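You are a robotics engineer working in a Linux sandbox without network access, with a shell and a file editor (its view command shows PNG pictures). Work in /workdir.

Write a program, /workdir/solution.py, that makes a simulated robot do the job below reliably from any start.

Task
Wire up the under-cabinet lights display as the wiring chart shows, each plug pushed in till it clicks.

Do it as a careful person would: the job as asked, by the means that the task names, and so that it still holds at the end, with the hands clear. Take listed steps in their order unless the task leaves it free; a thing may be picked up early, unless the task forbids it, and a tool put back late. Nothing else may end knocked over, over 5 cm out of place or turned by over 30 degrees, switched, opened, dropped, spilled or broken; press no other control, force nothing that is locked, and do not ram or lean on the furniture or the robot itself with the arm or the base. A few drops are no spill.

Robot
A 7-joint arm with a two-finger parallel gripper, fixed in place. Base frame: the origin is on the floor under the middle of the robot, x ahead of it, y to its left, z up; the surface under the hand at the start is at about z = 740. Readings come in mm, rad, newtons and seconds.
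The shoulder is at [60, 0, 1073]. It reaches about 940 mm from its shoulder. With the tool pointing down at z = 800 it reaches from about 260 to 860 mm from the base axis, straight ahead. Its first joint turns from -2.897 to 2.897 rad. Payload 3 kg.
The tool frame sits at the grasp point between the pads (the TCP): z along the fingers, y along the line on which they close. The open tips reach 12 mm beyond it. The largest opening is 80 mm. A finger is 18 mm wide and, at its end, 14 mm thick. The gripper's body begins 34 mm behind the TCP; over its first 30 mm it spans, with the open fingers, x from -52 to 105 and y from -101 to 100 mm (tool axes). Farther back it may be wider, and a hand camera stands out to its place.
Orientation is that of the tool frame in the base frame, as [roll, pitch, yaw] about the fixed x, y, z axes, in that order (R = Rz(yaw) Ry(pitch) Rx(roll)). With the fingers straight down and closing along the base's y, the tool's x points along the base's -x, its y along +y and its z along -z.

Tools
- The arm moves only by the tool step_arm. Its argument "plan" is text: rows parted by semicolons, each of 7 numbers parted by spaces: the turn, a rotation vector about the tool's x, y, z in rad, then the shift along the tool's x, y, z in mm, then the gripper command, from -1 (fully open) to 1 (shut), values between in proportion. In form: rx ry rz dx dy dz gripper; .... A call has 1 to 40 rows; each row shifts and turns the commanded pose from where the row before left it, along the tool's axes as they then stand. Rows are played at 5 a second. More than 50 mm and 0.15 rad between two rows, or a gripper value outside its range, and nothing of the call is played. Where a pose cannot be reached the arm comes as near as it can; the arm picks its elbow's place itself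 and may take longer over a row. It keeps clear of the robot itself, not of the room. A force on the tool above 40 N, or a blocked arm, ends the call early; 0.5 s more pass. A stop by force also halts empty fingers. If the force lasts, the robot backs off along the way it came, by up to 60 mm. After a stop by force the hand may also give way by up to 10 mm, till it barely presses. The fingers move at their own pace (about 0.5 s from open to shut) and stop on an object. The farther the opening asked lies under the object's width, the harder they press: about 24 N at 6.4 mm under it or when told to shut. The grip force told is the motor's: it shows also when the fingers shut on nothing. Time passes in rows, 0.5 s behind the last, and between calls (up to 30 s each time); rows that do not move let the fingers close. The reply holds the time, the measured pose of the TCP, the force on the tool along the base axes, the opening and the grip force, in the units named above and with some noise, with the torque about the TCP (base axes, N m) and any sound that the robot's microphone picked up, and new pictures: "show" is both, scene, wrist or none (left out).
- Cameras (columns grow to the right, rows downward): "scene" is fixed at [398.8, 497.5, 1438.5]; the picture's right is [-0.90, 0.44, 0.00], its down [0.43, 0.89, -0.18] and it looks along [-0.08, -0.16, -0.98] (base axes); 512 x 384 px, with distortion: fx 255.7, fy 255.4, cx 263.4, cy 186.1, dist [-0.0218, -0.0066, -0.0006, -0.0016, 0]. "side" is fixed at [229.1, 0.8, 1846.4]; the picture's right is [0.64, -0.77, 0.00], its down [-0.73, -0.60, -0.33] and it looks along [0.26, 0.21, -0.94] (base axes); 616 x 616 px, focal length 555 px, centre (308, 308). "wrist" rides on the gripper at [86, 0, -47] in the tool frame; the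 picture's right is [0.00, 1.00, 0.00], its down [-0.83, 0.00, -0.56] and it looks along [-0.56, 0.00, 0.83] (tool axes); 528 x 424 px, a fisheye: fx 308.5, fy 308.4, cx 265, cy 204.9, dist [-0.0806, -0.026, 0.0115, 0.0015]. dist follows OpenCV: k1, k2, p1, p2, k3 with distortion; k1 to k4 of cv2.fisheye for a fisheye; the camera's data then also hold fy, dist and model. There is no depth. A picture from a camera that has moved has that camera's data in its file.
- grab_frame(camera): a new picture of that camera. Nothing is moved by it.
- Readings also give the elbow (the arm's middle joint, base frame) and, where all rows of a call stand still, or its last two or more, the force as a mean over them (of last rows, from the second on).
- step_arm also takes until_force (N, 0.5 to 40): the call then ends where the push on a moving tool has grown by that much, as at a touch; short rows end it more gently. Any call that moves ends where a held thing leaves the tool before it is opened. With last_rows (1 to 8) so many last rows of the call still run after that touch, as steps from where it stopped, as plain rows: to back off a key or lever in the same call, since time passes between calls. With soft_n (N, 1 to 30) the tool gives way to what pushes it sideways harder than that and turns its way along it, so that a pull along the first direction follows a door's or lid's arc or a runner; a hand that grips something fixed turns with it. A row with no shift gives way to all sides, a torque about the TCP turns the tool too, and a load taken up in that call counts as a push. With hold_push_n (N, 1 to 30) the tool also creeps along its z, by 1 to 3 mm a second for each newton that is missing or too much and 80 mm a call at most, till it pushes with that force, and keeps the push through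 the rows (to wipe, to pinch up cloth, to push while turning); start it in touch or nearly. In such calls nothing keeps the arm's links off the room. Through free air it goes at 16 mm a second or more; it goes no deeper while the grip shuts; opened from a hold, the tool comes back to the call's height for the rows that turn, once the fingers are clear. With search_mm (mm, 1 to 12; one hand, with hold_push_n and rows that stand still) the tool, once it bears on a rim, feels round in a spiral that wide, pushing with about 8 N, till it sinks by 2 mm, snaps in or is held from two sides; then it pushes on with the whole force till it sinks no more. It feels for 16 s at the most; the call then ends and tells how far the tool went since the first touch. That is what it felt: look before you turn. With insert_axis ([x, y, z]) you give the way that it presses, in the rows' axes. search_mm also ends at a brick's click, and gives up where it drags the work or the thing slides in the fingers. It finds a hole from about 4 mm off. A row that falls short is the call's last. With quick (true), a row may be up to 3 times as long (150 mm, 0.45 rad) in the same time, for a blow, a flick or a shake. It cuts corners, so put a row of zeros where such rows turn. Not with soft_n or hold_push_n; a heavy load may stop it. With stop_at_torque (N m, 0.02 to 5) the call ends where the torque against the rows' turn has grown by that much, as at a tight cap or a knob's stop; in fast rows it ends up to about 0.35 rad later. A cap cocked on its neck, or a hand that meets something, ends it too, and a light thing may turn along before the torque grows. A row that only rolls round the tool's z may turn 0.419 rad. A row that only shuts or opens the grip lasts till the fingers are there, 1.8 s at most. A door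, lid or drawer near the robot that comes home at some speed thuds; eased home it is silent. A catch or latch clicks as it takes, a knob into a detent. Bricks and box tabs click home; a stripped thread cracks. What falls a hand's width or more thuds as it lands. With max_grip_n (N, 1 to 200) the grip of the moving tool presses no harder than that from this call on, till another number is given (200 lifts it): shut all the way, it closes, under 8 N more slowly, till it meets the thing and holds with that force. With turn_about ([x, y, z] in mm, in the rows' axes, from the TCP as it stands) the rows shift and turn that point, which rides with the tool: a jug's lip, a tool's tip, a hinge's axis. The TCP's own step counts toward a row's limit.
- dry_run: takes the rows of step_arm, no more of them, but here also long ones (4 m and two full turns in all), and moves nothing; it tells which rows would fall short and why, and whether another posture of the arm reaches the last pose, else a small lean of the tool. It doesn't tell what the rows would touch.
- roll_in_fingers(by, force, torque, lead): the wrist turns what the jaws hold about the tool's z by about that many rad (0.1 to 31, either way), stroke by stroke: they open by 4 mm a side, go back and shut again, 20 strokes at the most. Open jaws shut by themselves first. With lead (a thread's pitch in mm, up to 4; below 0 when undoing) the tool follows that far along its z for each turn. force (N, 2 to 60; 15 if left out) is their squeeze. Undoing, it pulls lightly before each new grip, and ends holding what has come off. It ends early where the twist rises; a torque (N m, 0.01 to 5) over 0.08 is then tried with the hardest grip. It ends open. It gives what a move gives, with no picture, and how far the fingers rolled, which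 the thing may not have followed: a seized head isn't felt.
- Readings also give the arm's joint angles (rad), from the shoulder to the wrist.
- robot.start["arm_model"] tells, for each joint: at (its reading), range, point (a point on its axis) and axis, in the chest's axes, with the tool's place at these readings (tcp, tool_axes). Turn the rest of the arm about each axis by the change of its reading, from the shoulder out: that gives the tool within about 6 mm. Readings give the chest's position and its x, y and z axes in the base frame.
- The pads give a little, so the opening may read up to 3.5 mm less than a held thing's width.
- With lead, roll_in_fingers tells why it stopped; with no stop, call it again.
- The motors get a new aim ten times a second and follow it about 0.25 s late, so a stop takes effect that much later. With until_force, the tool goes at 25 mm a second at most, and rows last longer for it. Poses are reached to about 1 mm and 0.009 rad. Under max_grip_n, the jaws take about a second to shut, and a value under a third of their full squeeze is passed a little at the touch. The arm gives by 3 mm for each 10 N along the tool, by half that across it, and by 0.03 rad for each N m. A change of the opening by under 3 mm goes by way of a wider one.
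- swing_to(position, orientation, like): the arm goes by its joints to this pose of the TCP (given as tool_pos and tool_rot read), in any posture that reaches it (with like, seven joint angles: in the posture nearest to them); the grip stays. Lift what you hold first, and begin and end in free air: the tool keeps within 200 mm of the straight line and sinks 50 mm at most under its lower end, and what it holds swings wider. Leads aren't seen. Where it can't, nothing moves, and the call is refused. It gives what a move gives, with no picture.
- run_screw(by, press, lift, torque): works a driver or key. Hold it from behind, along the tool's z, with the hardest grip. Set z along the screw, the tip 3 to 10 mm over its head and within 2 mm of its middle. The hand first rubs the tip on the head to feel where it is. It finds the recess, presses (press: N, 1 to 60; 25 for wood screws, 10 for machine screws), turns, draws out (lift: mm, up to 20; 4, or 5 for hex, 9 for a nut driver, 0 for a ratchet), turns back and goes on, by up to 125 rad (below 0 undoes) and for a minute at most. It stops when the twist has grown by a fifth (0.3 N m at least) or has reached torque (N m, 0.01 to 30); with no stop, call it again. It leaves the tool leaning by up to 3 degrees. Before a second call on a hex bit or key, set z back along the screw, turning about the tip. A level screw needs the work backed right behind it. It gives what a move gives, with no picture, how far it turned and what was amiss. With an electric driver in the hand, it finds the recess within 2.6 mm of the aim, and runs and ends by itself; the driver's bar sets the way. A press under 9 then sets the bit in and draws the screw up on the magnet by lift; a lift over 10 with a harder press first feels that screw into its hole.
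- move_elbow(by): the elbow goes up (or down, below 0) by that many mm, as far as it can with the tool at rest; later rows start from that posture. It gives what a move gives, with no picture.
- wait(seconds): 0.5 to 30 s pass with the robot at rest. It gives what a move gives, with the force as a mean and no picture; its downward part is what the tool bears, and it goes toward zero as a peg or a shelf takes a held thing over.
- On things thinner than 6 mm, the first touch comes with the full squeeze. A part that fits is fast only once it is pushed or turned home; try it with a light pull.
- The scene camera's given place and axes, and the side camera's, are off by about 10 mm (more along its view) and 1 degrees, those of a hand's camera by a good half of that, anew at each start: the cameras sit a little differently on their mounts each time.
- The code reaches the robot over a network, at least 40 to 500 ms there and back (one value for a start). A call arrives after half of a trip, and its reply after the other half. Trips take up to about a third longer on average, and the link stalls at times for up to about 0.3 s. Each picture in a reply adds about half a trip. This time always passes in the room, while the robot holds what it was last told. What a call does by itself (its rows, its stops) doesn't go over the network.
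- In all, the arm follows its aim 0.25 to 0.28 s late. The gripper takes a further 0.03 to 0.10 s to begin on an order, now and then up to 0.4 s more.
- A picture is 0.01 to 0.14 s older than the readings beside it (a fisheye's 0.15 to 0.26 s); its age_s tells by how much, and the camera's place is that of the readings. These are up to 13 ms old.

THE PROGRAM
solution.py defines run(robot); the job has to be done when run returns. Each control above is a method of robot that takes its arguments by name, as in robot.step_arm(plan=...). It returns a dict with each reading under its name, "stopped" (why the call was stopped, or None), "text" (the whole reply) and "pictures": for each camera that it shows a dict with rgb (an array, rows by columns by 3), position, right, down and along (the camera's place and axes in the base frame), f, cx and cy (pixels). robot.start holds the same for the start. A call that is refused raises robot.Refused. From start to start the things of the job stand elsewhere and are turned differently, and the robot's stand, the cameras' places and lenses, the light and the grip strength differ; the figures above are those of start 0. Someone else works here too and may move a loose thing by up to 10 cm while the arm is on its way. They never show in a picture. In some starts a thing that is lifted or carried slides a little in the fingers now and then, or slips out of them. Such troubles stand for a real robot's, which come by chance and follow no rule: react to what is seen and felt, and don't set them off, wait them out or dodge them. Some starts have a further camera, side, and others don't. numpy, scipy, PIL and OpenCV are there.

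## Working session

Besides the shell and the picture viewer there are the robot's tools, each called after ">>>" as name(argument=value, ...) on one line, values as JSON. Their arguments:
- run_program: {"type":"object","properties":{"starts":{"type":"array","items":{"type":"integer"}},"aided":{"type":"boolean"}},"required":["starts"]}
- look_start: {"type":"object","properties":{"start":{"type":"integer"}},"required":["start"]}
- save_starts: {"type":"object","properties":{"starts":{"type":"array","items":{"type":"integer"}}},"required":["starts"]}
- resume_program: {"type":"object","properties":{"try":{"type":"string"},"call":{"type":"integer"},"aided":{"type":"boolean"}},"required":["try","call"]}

Start 0 reads:
t: 0.0
tool_pos: [187.2, 443.4, 1041.1]
tool_rot: [-3.141, 0.0, -3.142]
wrist_force: [-0.2, 0.4, -0.5]
wrist_torque: [0.02, -0.03, 0.0]
gripper_width: 79.9
gripper_force: 0.1
joint angles: [1.278, -0.222, 0.014, 2.4, 0.003, 0.963, 1.29]
elbow: [62.0, 9.4, 1398.7]
chest position: [-0.0, -0.2, 1073.0]
chest axes: [[1.0, -0.0002, 0.0], [0.0002, 1.0, 0.0], [0.0, 0.0, 1.0]]
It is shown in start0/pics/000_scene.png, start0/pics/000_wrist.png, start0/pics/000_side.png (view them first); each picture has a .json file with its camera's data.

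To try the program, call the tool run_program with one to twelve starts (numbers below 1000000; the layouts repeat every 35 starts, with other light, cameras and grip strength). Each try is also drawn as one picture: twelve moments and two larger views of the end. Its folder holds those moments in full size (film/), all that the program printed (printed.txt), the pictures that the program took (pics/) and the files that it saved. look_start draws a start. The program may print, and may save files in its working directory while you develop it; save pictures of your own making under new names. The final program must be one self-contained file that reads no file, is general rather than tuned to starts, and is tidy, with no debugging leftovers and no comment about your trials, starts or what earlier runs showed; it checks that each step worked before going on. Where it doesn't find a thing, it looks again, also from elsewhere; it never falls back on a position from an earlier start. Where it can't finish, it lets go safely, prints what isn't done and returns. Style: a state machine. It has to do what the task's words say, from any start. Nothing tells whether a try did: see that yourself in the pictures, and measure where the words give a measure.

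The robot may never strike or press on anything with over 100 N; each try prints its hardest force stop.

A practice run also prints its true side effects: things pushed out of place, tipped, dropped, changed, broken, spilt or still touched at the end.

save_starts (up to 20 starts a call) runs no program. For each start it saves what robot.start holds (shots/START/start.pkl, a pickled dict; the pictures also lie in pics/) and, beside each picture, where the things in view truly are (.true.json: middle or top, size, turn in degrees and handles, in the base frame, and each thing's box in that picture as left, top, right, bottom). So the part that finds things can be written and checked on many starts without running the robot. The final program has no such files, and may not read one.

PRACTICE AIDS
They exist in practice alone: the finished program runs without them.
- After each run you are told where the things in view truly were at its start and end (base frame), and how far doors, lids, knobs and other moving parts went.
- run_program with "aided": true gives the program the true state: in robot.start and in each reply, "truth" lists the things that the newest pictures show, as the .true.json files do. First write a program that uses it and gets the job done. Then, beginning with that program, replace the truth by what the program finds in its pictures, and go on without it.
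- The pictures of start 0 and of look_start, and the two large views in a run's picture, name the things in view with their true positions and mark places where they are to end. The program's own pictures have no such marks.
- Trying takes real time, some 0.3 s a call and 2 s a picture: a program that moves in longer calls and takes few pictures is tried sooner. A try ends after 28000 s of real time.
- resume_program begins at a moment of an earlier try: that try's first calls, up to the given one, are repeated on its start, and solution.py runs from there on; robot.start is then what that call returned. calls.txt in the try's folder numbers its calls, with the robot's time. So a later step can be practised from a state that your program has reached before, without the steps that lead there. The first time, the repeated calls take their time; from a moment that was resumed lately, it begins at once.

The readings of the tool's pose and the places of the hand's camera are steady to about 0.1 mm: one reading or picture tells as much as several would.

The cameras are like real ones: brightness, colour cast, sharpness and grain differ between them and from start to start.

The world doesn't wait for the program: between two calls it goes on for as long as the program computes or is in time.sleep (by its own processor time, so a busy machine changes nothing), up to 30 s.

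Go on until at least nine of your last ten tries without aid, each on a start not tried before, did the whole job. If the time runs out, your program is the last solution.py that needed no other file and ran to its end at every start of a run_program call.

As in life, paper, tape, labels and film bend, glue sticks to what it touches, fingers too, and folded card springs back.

```bash
cd /workdir; ls -laR . | head -50; cat start0/pics/*.json; nproc; python3 -V; pip list 2>/dev/null
```

```text
.:
total 16
drwxr-xr-x  4 agent agent 4096 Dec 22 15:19 .
drwxr-xr-x 22 root  root  4096 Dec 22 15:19 ..
drwxr-xr-x  2 agent agent 4096 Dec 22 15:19 pics
drwxr-xr-x  3 agent agent 4096 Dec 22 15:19 start0

./pics:
total 8
drwxr-xr-x 2 agent agent 4096 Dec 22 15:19 .
drwxr-xr-x 4 agent agent 4096 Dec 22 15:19 ..

./start0:
total 12
drwxr-xr-x 3 agent agent 4096 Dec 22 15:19 .
drwxr-xr-x 4 agent agent 4096 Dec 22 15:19 ..
drwxr-xr-x 2 agent agent 4096 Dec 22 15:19 pics

./start0/pics:
total 1076
drwxr-xr-x 2 agent agent   4096 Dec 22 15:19 .
drwxr-xr-x 3 agent agent   4096 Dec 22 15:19 ..
-rw-r--r-- 1 agent agent    276 Jan  1  1970 000_scene.json
-rw-r--r-- 1 agent agent 284437 Jan  1  1970 000_scene.png
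-rw-r--r-- 1 agent agent    194 Jan  1  1970 000_side.json
-rw-r--r-- 1 agent agent 476459 Jan  1  1970 000_side.png
-rw-r--r-- 1 agent agent    270 Jan  1  1970 000_wrist.json
-rw-r--r-- 1 agent agent 313989 Jan  1  1970 000_wrist.png
{"position": [398.8, 497.5, 1438.5], "right": [-0.9003, 0.4352, 0.0], "down": [0.428, 0.8855, -0.1808], "along": [-0.0787, -0.1628, -0.9835], "f": 255.7, "cx": 263.4, "cy": 186.1, "fy": 255.4, "dist": [-0.0218, -0.0066, -0.0006, -0.0016, 0], "model": "radial", "age_s": 0.093}{"position": [229.1, 0.8, 1846.4], "right": [0.6373, -0.7706, 0.0], "down": [-0.7262, -0.6006, -0.3344], "along": [0.2577, 0.2131, -0.9424], "f": 555.4, "cx": 308.0, "cy": 308.0, "age_s": 0.095}{"position": [101.4, 442.9, 1088.1], "right": [0.0016, 1.0, 0.0004], "down": [0.8268, -0.0015, 0.5624], "along": [0.5624, -0.0006, -0.8268], "f": 308.5, "cx": 265.0, "cy": 204.9, "fy": 308.4, "dist": [-0.0806, -0.026, 0.0115, 0.0015], "model": "fisheye", "age_s": 0.241}2
Python 3.13.15
```

View /workdir/start0/pics/000_scene.png

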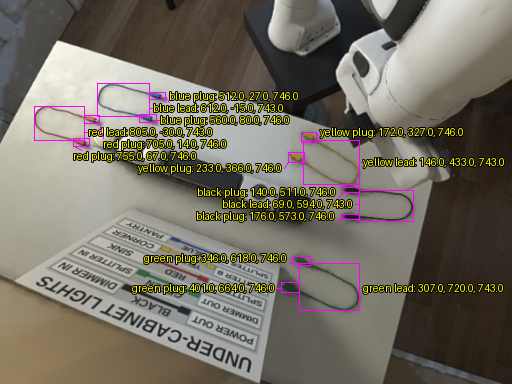

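View /workdir/start0/pics/000_wrist.png

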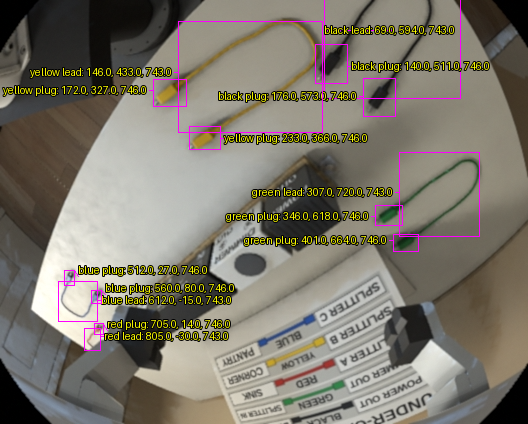

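View /workdir/start0/pics/000_side.png

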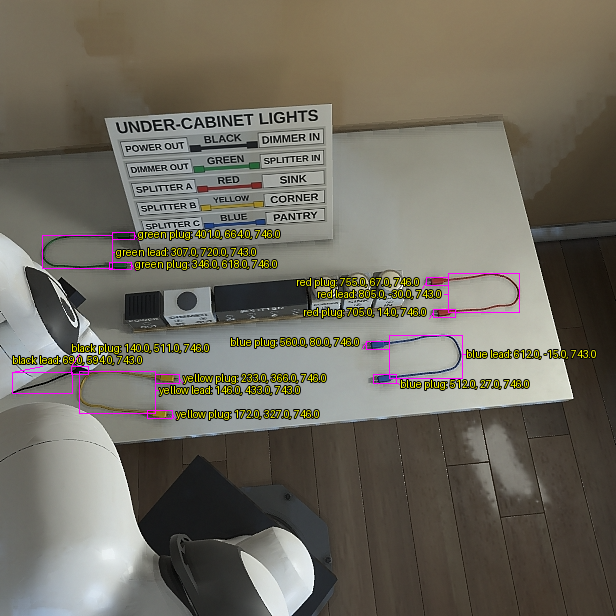

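>>> save_starts(starts=[0,1,2,3,4,5,6,7,8,9,10,11,12,13,14,15,16,17,18,19])

```text
shots/0: start.pkl, pics/000_scene.true.json, pics/000_wrist.true.json, pics/000_side.true.json
shots/1: start.pkl, pics/000_scene.true.json, pics/000_wrist.true.json, pics/000_side.true.json
shots/2: start.pkl, pics/000_scene.true.json, pics/000_wrist.true.json, pics/000_side.true.json
shots/3: start.pkl, pics/000_scene.true.json, pics/000_wrist.true.json, pics/000_side.true.json
shots/4: start.pkl, pics/000_scene.true.json, pics/000_wrist.true.json, pics/000_side.true.json
shots/5: start.pkl, pics/000_scene.true.json, pics/000_wrist.true.json, pics/000_side.true.json
shots/6: start.pkl, pics/000_scene.true.json, pics/000_wrist.true.json, pics/000_side.true.json
shots/7: start.pkl, pics/000_scene.true.json, pics/000_wrist.true.json, pics/000_side.true.json
shots/8: start.pkl, pics/000_scene.true.json, pics/000_wrist.true.json, pics/000_side.true.json
shots/9: start.pkl, pics/000_scene.true.json, pics/000_wrist.true.json, pics/000_side.true.json
shots/10: start.pkl, pics/000_scene.true.json, pics/000_wrist.true.json, pics/000_side.true.json
shots/11: start.pkl, pics/000_scene.true.json, pics/000_wrist.true.json, pics/000_side.true.json
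shots/12: start.pkl, pics/000_scene.true.json, pics/000_wrist.true.json, pics/000_side.true.json
shots/13: start.pkl, pics/000_scene.true.json, pics/000_wrist.true.json, pics/000_side.true.json
shots/14: start.pkl, pics/000_scene.true.json, pics/000_wrist.true.json, pics/000_side.true.json
shots/15: start.pkl, pics/000_scene.true.json, pics/000_wrist.true.json, pics/000_side.true.json
shots/16: start.pkl, pics/000_scene.true.json, pics/000_wrist.true.json, pics/000_side.true.json
shots/17: start.pkl, pics/000_scene.true.json, pics/000_wrist.true.json, pics/000_side.true.json
shots/18: start.pkl, pics/000_scene.true.json, pics/000_wrist.true.json, pics/000_side.true.json
shots/19: start.pkl, pics/000_scene.true.json, pics/000_wrist.true.json, pics/000_side.true.json
```

```bash
cd /workdir; ls -R shots | head -60; python3 -c "
import numpy, scipy, cv2, PIL; print(numpy.__version__, scipy.__version__, cv2.__version__, PIL.__version__)"; python3 -c "import matplotlib"; python3 -c "import torch"; fc-list | head; find / -name "*.ttf" 2>/dev/null | head; free -g
```

```text
shots:
0
1
10
11
12
13
14
15
16
17
18
19
2
3
4
5
6
7
8
9

shots/0:
pics
start.pkl

shots/0/pics:
000_scene.json
000_scene.png
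000_scene.true.json
000_side.json
000_side.png
000_side.true.json
000_wrist.json
000_wrist.png
000_wrist.true.json

shots/1:
pics
start.pkl

shots/1/pics:
000_scene.json
000_scene.png
000_scene.true.json
000_side.json
000_side.png
000_side.true.json
000_wrist.json
000_wrist.png
000_wrist.true.json

shots/10:
pics
start.pkl

shots/10/pics:
000_scene.json
000_scene.png
000_scene.true.json
2.3.5 1.16.1 4.12.0 12.3.0
               total        used        free      shared  buff/cache   available
Mem:               3           0           3           0           0           3
Swap:              0           0           0Traceback (most recent call last):
  File "<string>", line 1, in <module>
    import matplotlib
ModuleNotFoundError: No module named 'matplotlib'
Traceback (most recent call last):
  File "<string>", line 1, in <module>
    import torch
ModuleNotFoundError: No module named 'torch'
bash: fc-list: command not found
```

```bash
cd /workdir; cat shots/0/pics/000_side.true.json; echo; python3 -c "
import pickle
d=pickle.load(open('shots/0/start.pkl','rb'))
for k,v in d.items():
    if k=='pictures':
        for c,p in v.items(): print(c,{a:(b if a!='rgb' else b.shape) for a,b in p.items()})
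    else: print(k,v)
for i in range(20):
    d=pickle.load(open(f'shots/{i}/start.pkl','rb'))
    print(i,d['tool_pos'],d['tool_rot'],d.get('chest position'),[(c,p['rgb'].shape,p['position'],p['f']) for c,p in d['pictures'].items()])
"
```

```text
{"time_s": 0.0, "things": [{"name": "black lead", "centre": [69.0, 594.0, 743.0], "corners": [[29.0, 642.0, 742.0], [5.0, 603.0, 742.0], [121.0, 522.0, 746.0], [157.0, 584.0, 746.0]], "top_z": 746.0, "box": [12, 372, 72, 393]}, {"name": "black plug", "centre": [176.0, 573.0, 746.0], "size": [13.0, 13.0, 48.0], "yaw": -120.0, "tilt": 90, "foot_top_z": [740.0, 753.0]}, {"name": "black plug", "centre": [140.0, 511.0, 746.0], "size": [13.0, 13.0, 48.0], "yaw": -120.0, "tilt": 90, "foot_top_z": [740.0, 753.0], "box": [71, 366, 88, 374]}, {"name": "green lead", "centre": [307.0, 720.0, 743.0], "corners": [[251.0, 751.0, 742.0], [332.0, 635.0, 746.0], [387.0, 681.0, 746.0], [287.0, 779.0, 742.0]], "top_z": 746.0, "box": [42, 235, 112, 268]}, {"name": "green plug", "centre": [401.0, 664.0, 746.0], "size": [13.0, 13.0, 48.0], "yaw": -140.0, "tilt": 90, "foot_top_z": [740.0, 753.0], "box": [112, 232, 134, 239]}, {"name": "green plug", "centre": [346.0, 618.0, 746.0], "size": [13.0, 13.0, 48.0], "yaw": -140.0, "tilt": 90, "foot_top_z": [740.0, 753.0], "box": [109, 262, 131, 269]}, {"name": "red lead", "centre": [805.0, -30.0, 743.0], "corners": [[770.0, 52.0, 746.0], [721.0, 0.0, 746.0], [829.0, -90.0, 742.0], [861.0, -49.0, 742.0]], "top_z": 746.0, "box": [448, 273, 519, 312]}, {"name": "red plug", "centre": [705.0, 14.0, 746.0], "size": [13.0, 13.0, 48.0], "yaw": 47.0, "tilt": 90, "foot_top_z": [740.0, 753.0], "box": [433, 309, 455, 317]}, {"name": "red plug", "centre": [755.0, 67.0, 746.0], "size": [13.0, 13.0, 48.0], "yaw": 47.0, "tilt":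 90, "foot_top_z": [740.0, 753.0], "box": [426, 277, 448, 285]}, {"name": "yellow lead", "centre": [146.0, 433.0, 743.0], "corners": [[92.0, 466.0, 742.0], [160.0, 345.0, 746.0], [221.0, 384.0, 746.0], [134.0, 495.0, 742.0]], "top_z": 746.0, "box": [79, 371, 155, 413]}, {"name": "yellow plug", "centre": [233.0, 366.0, 746.0], "size": [13.0, 13.0, 48.0], "yaw": -147.0, "tilt": 90, "foot_top_z": [740.0, 753.0], "box": [155, 374, 179, 383]}, {"name": "yellow plug", "centre": [172.0, 327.0, 746.0], "size": [13.0, 13.0, 48.0], "yaw": -147.0, "tilt": 90, "foot_top_z": [740.0, 753.0], "box": [147, 410, 172, 418]}, {"name": "blue lead", "centre": [612.0, -15.0, 743.0], "corners": [[576.0, 66.0, 746.0], [528.0, 12.0, 746.0], [632.0, -72.0, 742.0], [672.0, -28.0, 742.0]], "top_z": 746.0, "box": [389, 335, 462, 378]}, {"name": "blue plug", "centre": [512.0, 27.0, 746.0], "size": [13.0, 13.0, 48.0], "yaw": 48.0, "tilt": 90, "foot_top_z": [740.0, 753.0], "box": [373, 374, 396, 383]}, {"name": "blue plug", "centre": [560.0, 80.0, 746.0], "size": [13.0, 13.0, 48.0], "yaw": 48.0, "tilt": 90, "foot_top_z": [740.0, 753.0], "box": [366, 341, 389, 349]}]}
stopped None
text t: 0.0
tool_pos: [187.2, 443.4, 1041.1]
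tool_rot: [-3.141, 0.0, -3.142]
wrist_force: [-0.2, 0.4, -0.5]
wrist_torque: [0.02, -0.03, 0.0]
gripper_width: 79.9
gripper_force: 0.1
joint angles: [1.278, -0.222, 0.014, 2.4, 0.003, 0.963, 1.29]
elbow: [62.0, 9.4, 1398.7]
chest position: [-0.0, -0.2, 1073.0]
chest axes: [[1.0, -0.0002, 0.0], [0.0002, 1.0, 0.0], [0.0, 0.0, 1.0]]
t 0.0
tool_pos [187.2, 443.4, 1041.1]
tool_rot [-3.141, 0.0, -3.142]
wrist_force [-0.2, 0.4, -0.5]
wrist_torque [0.02, -0.03, 0.0]
gripper_width 79.9
gripper_force 0.1
joint angles [1.278, -0.222, 0.014, 2.4, 0.003, 0.963, 1.29]
elbow [62.0, 9.4, 1398.7]
chest position [-0.0, -0.2, 1073.0]
chest axes [[1.0, -0.0002, 0.0], [0.0002, 1.0, 0.0], [0.0, 0.0, 1.0]]
scene {'position': array([ 398.8,  497.5, 1438.5]), 'right': array([-0.9003,  0.4352,  0.    ]), 'down': array([ 0.428 ,  0.8855, -0.1808]), 'along': array([-0.0787, -0.1628, -0.9835]), 'f': 255.7, 'cx': 263.4, 'cy': 186.1, 'fy': 255.4, 'dist': array([-0.0218, -0.0066, -0.0006, -0.0016,  0.    ]), 'model': 'radial', 'age_s': 0.093, 'rgb': (384, 512, 3)}
wrist {'position': array([ 101.4,  442.9, 1088.1]), 'right': array([1.6e-03, 1.0e+00, 4.0e-04]), 'down': array([ 0.8268, -0.0015,  0.5624]), 'along': array([ 5.624e-01, -6.000e-04, -8.268e-01]), 'f': 308.5, 'cx': 265.0, 'cy': 204.9, 'fy': 308.4, 'dist': array([-0.0806, -0.026 ,  0.0115,  0.0015]), 'model': 'fisheye', 'age_s': 0.241, 'rgb': (424, 528, 3)}
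side {'position': array([2.2910e+02, 8.0000e-01, 1.8464e+03]), 'right': array([ 0.6373, -0.7706,  0.    ]), 'down': array([-0.7262, -0.6006, -0.3344]), 'along': array([ 0.2577,  0.2131, -0.9424]), 'f': 555.4, 'cx': 308.0, 'cy': 308.0, 'age_s': 0.095, 'rgb': (616, 616, 3)}
arm_model {'at': [1.27776, -0.22201, 0.01326, 2.4, 0.00349, 0.96377, 1.2891], 'range': [[-2.86234, 2.86234], [-1.72788, 1.72788], [-2.86234, 2.86234], [0.10472, 3.03687], [-2.86234, 2.86234], [-0.57596, 3.12414], [-3.64774, 2.07694]], 'point': [[60.0, 0.0, 0.0], [60.0, 0.0, 0.0], [39.9, -66.6, 308.2], [62.1, 10.7, 326.4], [162.7, 358.9, 175.1], [162.7, 358.9, 175.1], [187.2, 443.5, 68.1]], 'axis': [[0.0, 0.0, 1.0], [-0.9574, 0.2888, 0.0], [-0.0636, -0.2108, 0.9755], [-0.9611, 0.2763, -0.0029], [0.2286, 0.7888, -0.5705], [-0.9605, 0.2783, 0.0], [0.0, -0.0001, -1.0]], 'slides': [False, False, False, False, False, False, False], 'tcp': [187.2, 443.4, -31.9], 'tool_axes': [[-1.0, 0.0003, 0.0], [0.0003, 1.0, -0.0001], [0.0, -0.0001, -1.0]]}
0 [187.2, 443.4, 1041.1] [-3.141, 0.0, -3.142] [-0.0, -0.2, 1073.0] [('scene', (384, 512, 3), array([ 398.8,  497.5, 1438.5]), 255.7), ('wrist', (424, 528, 3), array([ 101.4,  442.9, 1088.1]), 308.5), ('side', (616, 616, 3), array([2.2910e+02, 8.0000e-01, 1.8464e+03]), 555.4)]
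1 [496.9, -30.5, 1040.4] [3.141, 0.0, -3.141] [-0.0, -0.0, 1072.9] [('scene', (384, 512, 3), array([ 220.8,  642.6, 1440.1]), 221.3), ('wrist', (424, 528, 3), array([ 410.2,  -30.7, 1087.3]), 308.5), ('side', (616, 616, 3), array([-378.2,  576.1, 1886.3]), 799.6)]
2 [348.2, 337.9, 1066.2] [-3.141, 0.0, -3.141] [-0.1, -0.3, 1072.9] [('scene', (384, 512, 3), array([ 407. , -637.9, 1447.5]), 238.0), ('wrist', (424, 528, 3), array([ 262.1,  338.8, 1112.9]), 308.5), ('side', (616, 616, 3), array([ 361.7, -437.9, 1629. ]), 483.0)]
3 [388.0, 218.7, 1078.6] [3.141, 0.0, -3.141] [0.1, -0.0, 1072.9] [('scene', (384, 512, 3), array([ 401. ,  496.8, 1438.6]), 212.7), ('wrist', (424, 528, 3), array([ 304.2,  219.5, 1122.9]), 308.5), ('side', (616, 616, 3), array([-300.5,  533.6, 1589.9]), 535.5)]
4 [410.5, 237.3, 1070.2] [-3.141, 0.0, -3.142] [0.0, -0.0, 1072.9] [('scene', (384, 512, 3), array([ 399.4, -492.8, 1440. ]), 209.7), ('wrist', (424, 528, 3), array([ 324.6,  238.1, 1117.2]), 308.5), ('side', (616, 616, 3), array([ 155.6, -244.8, 1872.6]), 522.6)]
5 [403.3, 97.6, 1065.9] [3.142, 0.0, 3.141] [0.0, -0.1, 1072.9] [('scene', (384, 512, 3), array([ 226.3, -494.9, 1440.6]), 273.4), ('wrist', (424, 528, 3), array([ 316.8,   97.4, 1112.6]), 308.5), ('side', (616, 616, 3), array([  37.7, -606.2, 1699.8]), 608.9)]
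6 [61.6, 393.4, 1007.9] [3.142, 0.0, -3.141] [-0.1, -0.2, 1073.0] [('scene', (384, 512, 3), array([ 400. ,  498.8, 1438.3]), 237.2), ('wrist', (424, 528, 3), array([ -23.5,  393.3, 1054.7]), 308.5), ('side', (616, 616, 3), array([ 379.9, -450.1, 1565.6]), 465.0)]
7 [441.0, 55.3, 1015.5] [-3.141, 0.0, -3.142] [0.1, -0.2, 1073.0] [('scene', (384, 512, 3), array([ 222.5, -493.6, 1279.9]), 209.7), ('wrist', (424, 528, 3), array([ 354.7,   56. , 1062.5]), 308.5), ('side', (616, 616, 3), array([ 215.1, -297.6, 1885.4]), 512.3)]
8 [302.6, -278.6, 998.7] [-3.141, 0.0, -3.141] [-0.0, -0.0, 1073.0] [('scene', (384, 512, 3), array([ 406.6,  491.9, 1442.4]), 212.0), ('wrist', (424, 528, 3), array([ 215.9, -278.5, 1045.5]), 308.5), ('side', (616, 616, 3), array([  28.3,  529.4, 1536.4]), 650.2)]
9 [404.5, 278.8, 1022.2] [-3.141, 0.0, -3.142] [-0.1, -0.1, 1072.9] [('scene', (384, 512, 3), array([ 400.9, -492.2, 1440.4]), 226.8), ('wrist', (424, 528, 3), array([ 319. ,  279.2, 1069.4]), 308.5), ('side', (616, 616, 3), array([ 104.7, -283.6, 1876.2]), 584.7)]
10 [132.9, 358.3, 1036.9] [-3.142, 0.0, -3.141] [-0.0, -0.1, 1073.0] [('scene', (384, 512, 3), array([ 401.5, -488.7, 1443.4]), 279.2), ('wrist', (424, 528, 3), array([  47.7,  357.6, 1083.8]), 308.5), ('side', (616, 616, 3), array([  -6. ,   69.5, 2198.3]), 667.4)]
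11 [392.8, 164.5, 1063.8] [-3.141, 0.0, 3.141] [0.1, 0.2, 1072.9] [('scene', (384, 512, 3), array([ 400.1,  496.6, 1438.6]), 218.2), ('wrist', (424, 528, 3), array([ 306.6,  164.1, 1111.2]), 308.5), ('side', (616, 616, 3), array([-321.1,  302.9, 1627.6]), 571.2)]
12 [201.9, 371.9, 1087.9] [-3.141, 0.0, 3.142] [0.1, 0.2, 1072.8] [('scene', (384, 512, 3), array([ 398.4,  497.3, 1438.6]), 260.5), ('wrist', (424, 528, 3), array([ 115.6,  372.2, 1134.7]), 308.5), ('side', (616, 616, 3), array([ -12.7,  208.6, 2191.6]), 694.7)]
13 [422.3, 59.3, 1039.3] [-3.141, 0.0, 3.141] [0.2, 0.2, 1073.0] [('scene', (384, 512, 3), array([  50.7, -493.4, 1439.8]), 221.4), ('wrist', (424, 528, 3), array([ 336.5,   60.2, 1086.4]), 308.5), ('side', (616, 616, 3), array([ -82.2, -902.3, 1412. ]), 680.9)]
14 [510.6, 223.9, 1092.6] [3.142, 0.0, -3.141] [0.0, -0.2, 1073.0] [('scene', (384, 512, 3), array([ 217.5, -493.3, 1440.1]), 213.9), ('wrist', (424, 528, 3), array([ 425.6,  224.3, 1139.3]), 308.5), ('side', (616, 616, 3), array([ -49.5,  780.3, 1418.9]), 586.3)]
15 [381.3, 255.4, 1024.7] [3.142, 0.0, 3.141] [0.1, 0.0, 1073.1] [('scene', (384, 512, 3), array([ 397.9, -493.4, 1440. ]), 213.7), ('wrist', (424, 528, 3), array([ 296.1,  255.7, 1071.8]), 308.5), ('side', (616, 616, 3), array([ -56.2, -645.9, 1402.6]), 538.8)]
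16 [390.0, 277.5, 1030.8] [3.141, 0.0, -3.142] [-0.0, 0.0, 1072.8] [('scene', (384, 512, 3), array([ 220.3, -641.5, 1280. ]), 209.7), ('wrist', (424, 528, 3), array([ 304.9,  278. , 1077.6]), 308.5), ('side', (616, 616, 3), array([ 134.3, -200.2, 1865.8]), 490.2)]
17 [399.2, 95.5, 1092.6] [-3.141, 0.0, -3.141] [0.1, 0.1, 1073.1] [('scene', (384, 512, 3), array([  59.9,  648.3, 1442.1]), 209.7), ('wrist', (424, 528, 3), array([ 312.8,   95.1, 1139.4]), 308.5), ('side', (616, 616, 3), array([ 404.5,    7.7, 1885.8]), 479.1)]
18 [370.0, -313.8, 1107.0] [3.141, 0.0, -3.141] [-0.0, 0.1, 1072.9] [('scene', (384, 512, 3), array([ 227.2,  639.8, 1444.9]), 228.1), ('wrist', (424, 528, 3), array([ 284.3, -313.1, 1154.2]), 308.5), ('side', (616, 616, 3), array([-152.3, -631.8, 1515.4]), 486.9)]
19 [483.5, 36.8, 1003.1] [3.142, 0.0, -3.141] [0.0, 0.1, 1073.0] [('scene', (384, 512, 3), array([ 221.2, -640.7, 1441.5]), 232.1), ('wrist', (424, 528, 3), array([ 397.9,   37.6, 1050.1]), 308.5), ('side', (616, 616, 3), array([-125. , -707.7, 1387.3]), 560.6)]
```

>>> save_starts(starts=[20,21,22,23,24,25,26,27,28,29,30,31,32,33,34,35,36,37,38,39])

```text
shots/20: start.pkl, pics/000_scene.true.json, pics/000_wrist.true.json, pics/000_side.true.json
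shots/21: start.pkl, pics/000_scene.true.json, pics/000_wrist.true.json, pics/000_side.true.json
shots/22: start.pkl, pics/000_scene.true.json, pics/000_wrist.true.json, pics/000_side.true.json
shots/23: start.pkl, pics/000_scene.true.json, pics/000_wrist.true.json, pics/000_side.true.json
shots/24: start.pkl, pics/000_scene.true.json, pics/000_wrist.true.json, pics/000_side.true.json
shots/25: start.pkl, pics/000_scene.true.json, pics/000_wrist.true.json, pics/000_side.true.json
shots/26: start.pkl, pics/000_scene.true.json, pics/000_wrist.true.json, pics/000_side.true.json
shots/27: start.pkl, pics/000_scene.true.json, pics/000_wrist.true.json, pics/000_side.true.json
shots/28: start.pkl, pics/000_scene.true.json, pics/000_wrist.true.json, pics/000_side.true.json
shots/29: start.pkl, pics/000_scene.true.json, pics/000_wrist.true.json, pics/000_side.true.json
shots/30: start.pkl, pics/000_scene.true.json, pics/000_wrist.true.json, pics/000_side.true.json
shots/31: start.pkl, pics/000_scene.true.json, pics/000_wrist.true.json, pics/000_side.true.json
shots/32: start.pkl, pics/000_scene.true.json, pics/000_wrist.true.json, pics/000_side.true.json
shots/33: start.pkl, pics/000_scene.true.json, pics/000_wrist.true.json, pics/000_side.true.json
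shots/34: start.pkl, pics/000_scene.true.json, pics/000_wrist.true.json, pics/000_side.true.json
shots/35: start.pkl, pics/000_scene.true.json, pics/000_wrist.true.json, pics/000_side.true.json
shots/36: start.pkl, pics/000_scene.true.json, pics/000_wrist.true.json, pics/000_side.true.json
shots/37: start.pkl, pics/000_scene.true.json, pics/000_wrist.true.json, pics/000_side.true.json
shots/38: start.pkl, pics/000_scene.true.json, pics/000_wrist.true.json, pics/000_side.true.json
shots/39: start.pkl, pics/000_scene.true.json, pics/000_wrist.true.json, pics/000_side.true.json
```

```bash
cd /workdir; mkdir -p dev v; cat > dev/mont.py <<'E'
import cv2, numpy as np, sys
def mont(ims, cols, labels=None):
    h=max(i.shape[0] for i in ims); w=max(i.shape[1] for i in ims)
    rows=(len(ims)+cols-1)//cols
    M=np.zeros((rows*h,cols*w,3),np.uint8)
    for k,i in enumerate(ims):
        if i.ndim==2: i=cv2.cvtColor(i,cv2.COLOR_GRAY2BGR)
        M[(k//cols)*h:(k//cols)*h+i.shape[0],(k%cols)*w:(k%cols)*w+i.shape[1]]=i
        if labels is not None: cv2.putText(M,str(labels[k]),((k%cols)*w+3,(k//cols)*h+16),0,0.55,(255,0,255),2)
    return M
E
python3 -c "
import sys; sys.path.insert(0,'dev')
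from mont import *
for j in range(0,36,6):
    cv2.imwrite(f'v/side{j}.png',mont([cv2.imread(f'shots/{i}/pics/000_side.png') for i in range(j,j+6)],3,range(j,j+6)))
for j in range(0,36,12):
    cv2.imwrite(f'v/scene{j}.png',mont([cv2.imread(f'shots/{i}/pics/000_scene.png') for i in range(j,j+12)],3,range(j,j+12)))
    cv2.imwrite(f'v/wrist{j}.png',mont([cv2.imread(f'shots/{i}/pics/000_wrist.png') for i in range(j,j+12)],3,range(j,j+12)))
"
```

```text
(no output)
```

View /workdir/v/side0.png

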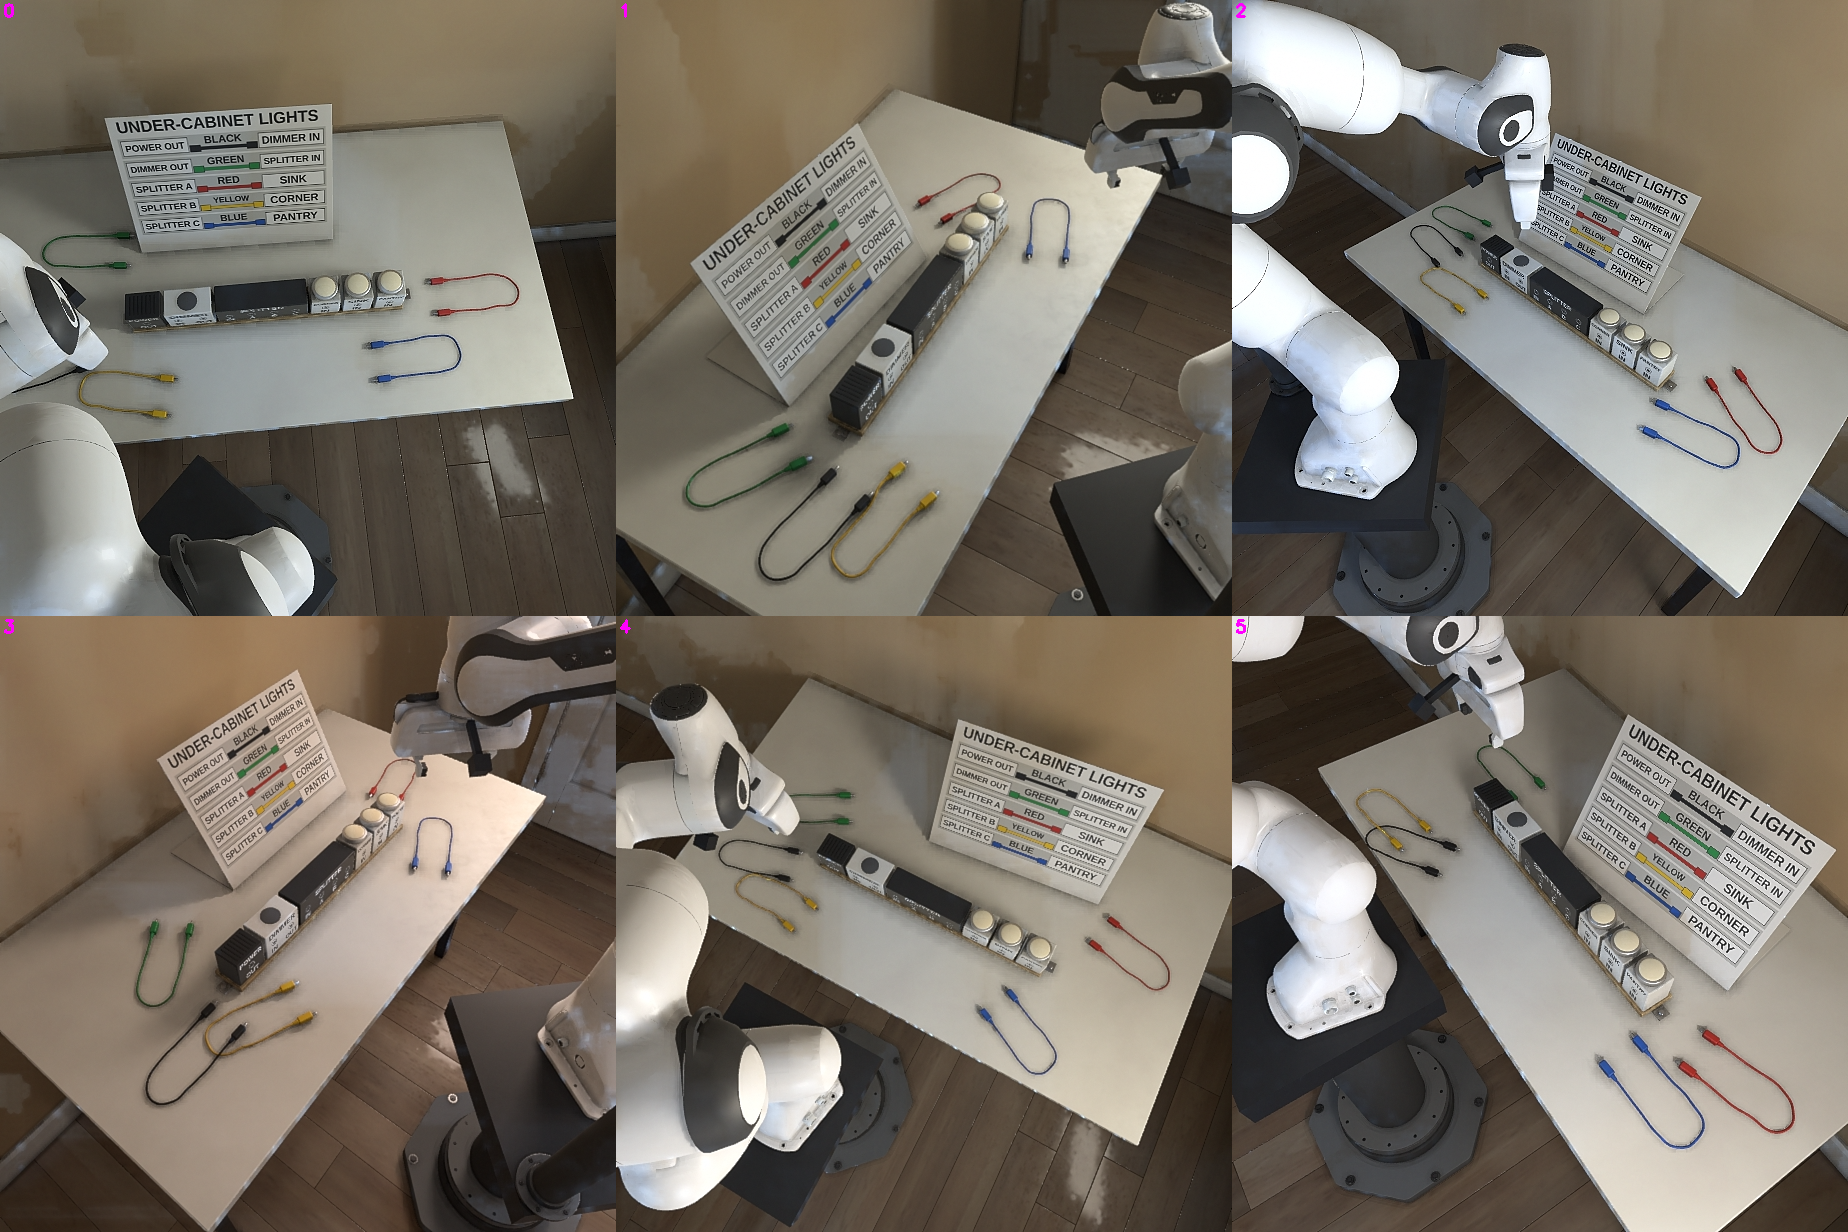

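View /workdir/v/side6.png

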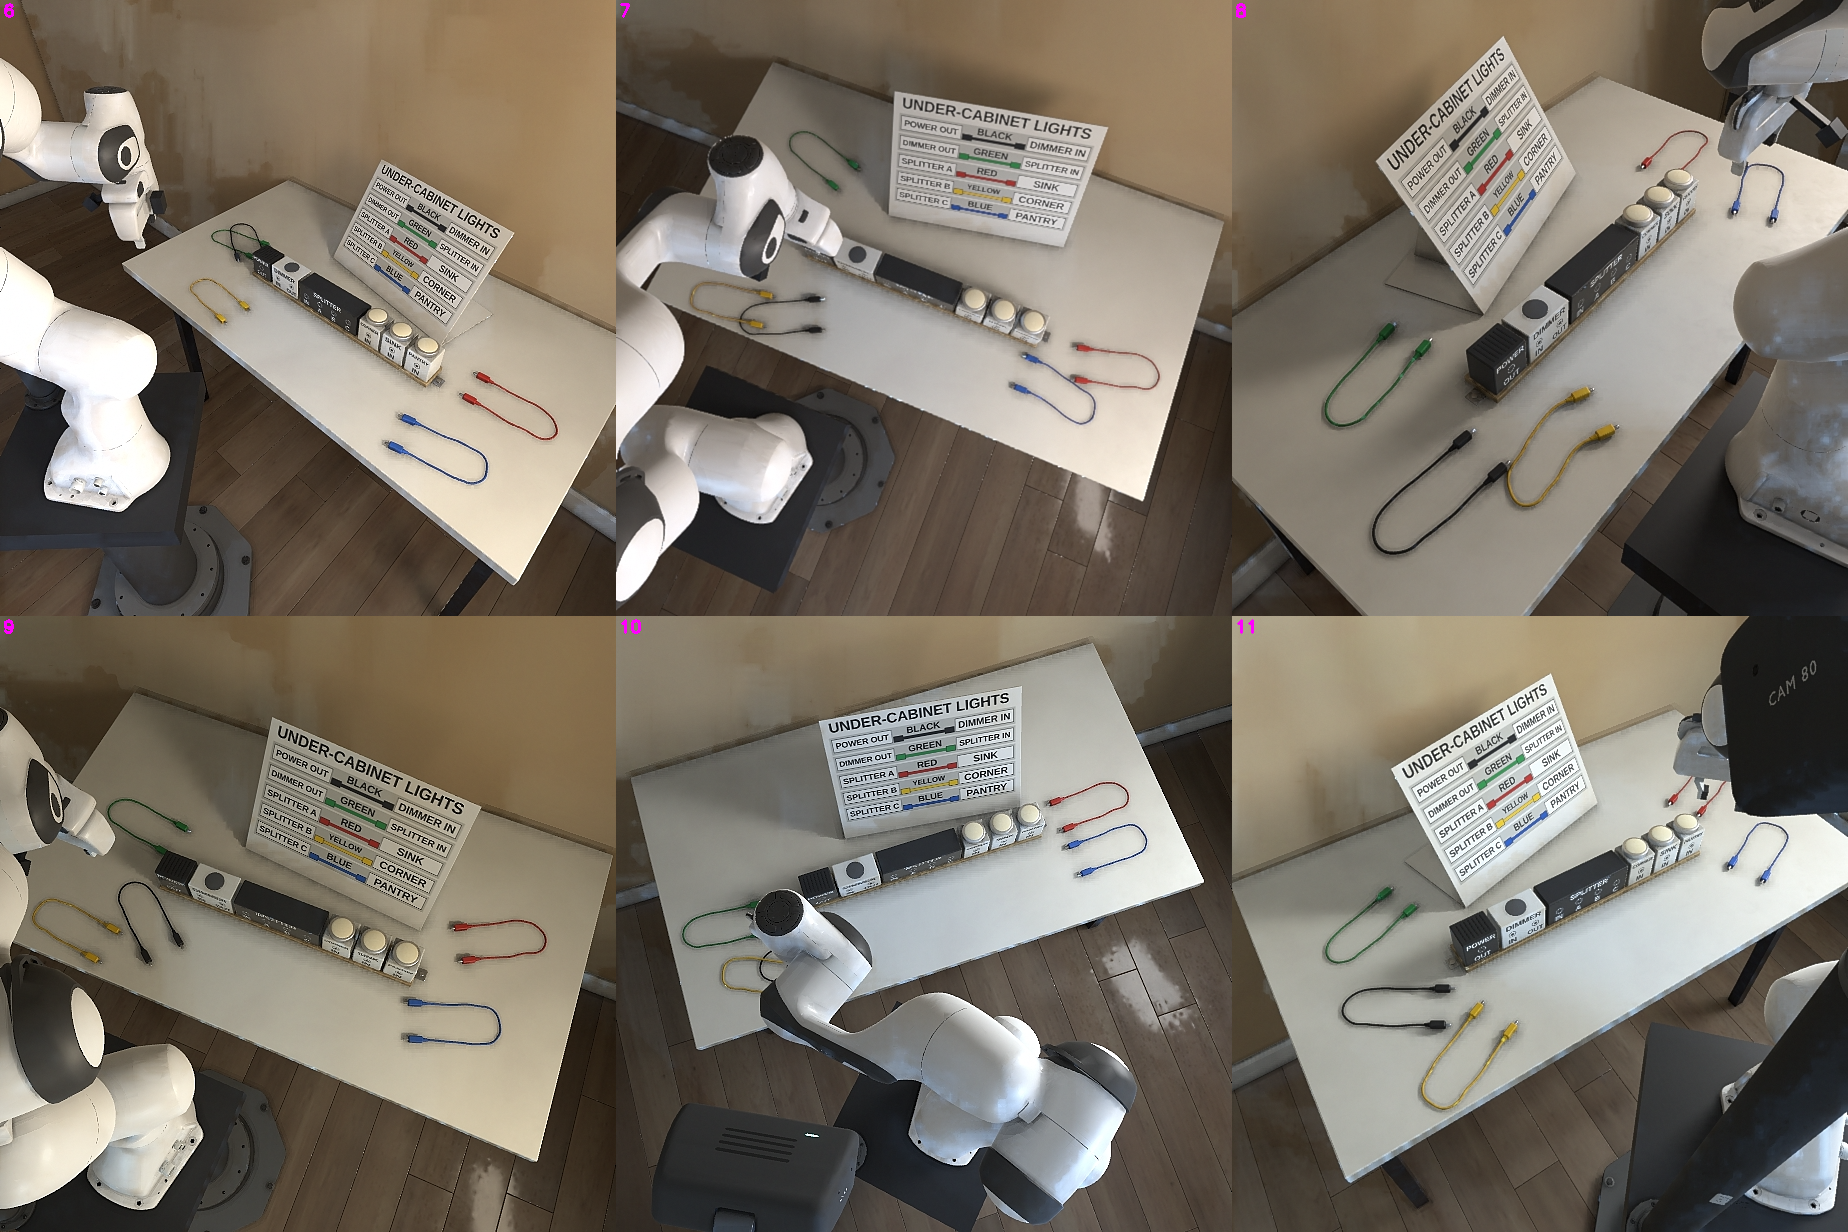

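```bash
cd /workdir; python3 -c "
import sys; sys.path.insert(0,'dev')
from mont import *
for j in (12,24):
    cv2.imwrite(f'v/side{j}.png',mont([cv2.resize(cv2.imread(f'shots/{i}/pics/000_side.png'),(500,500),interpolation=cv2.INTER_AREA) for i in range(j,j+12)],4,range(j,j+12)))
"
```

```text
(no output)
```

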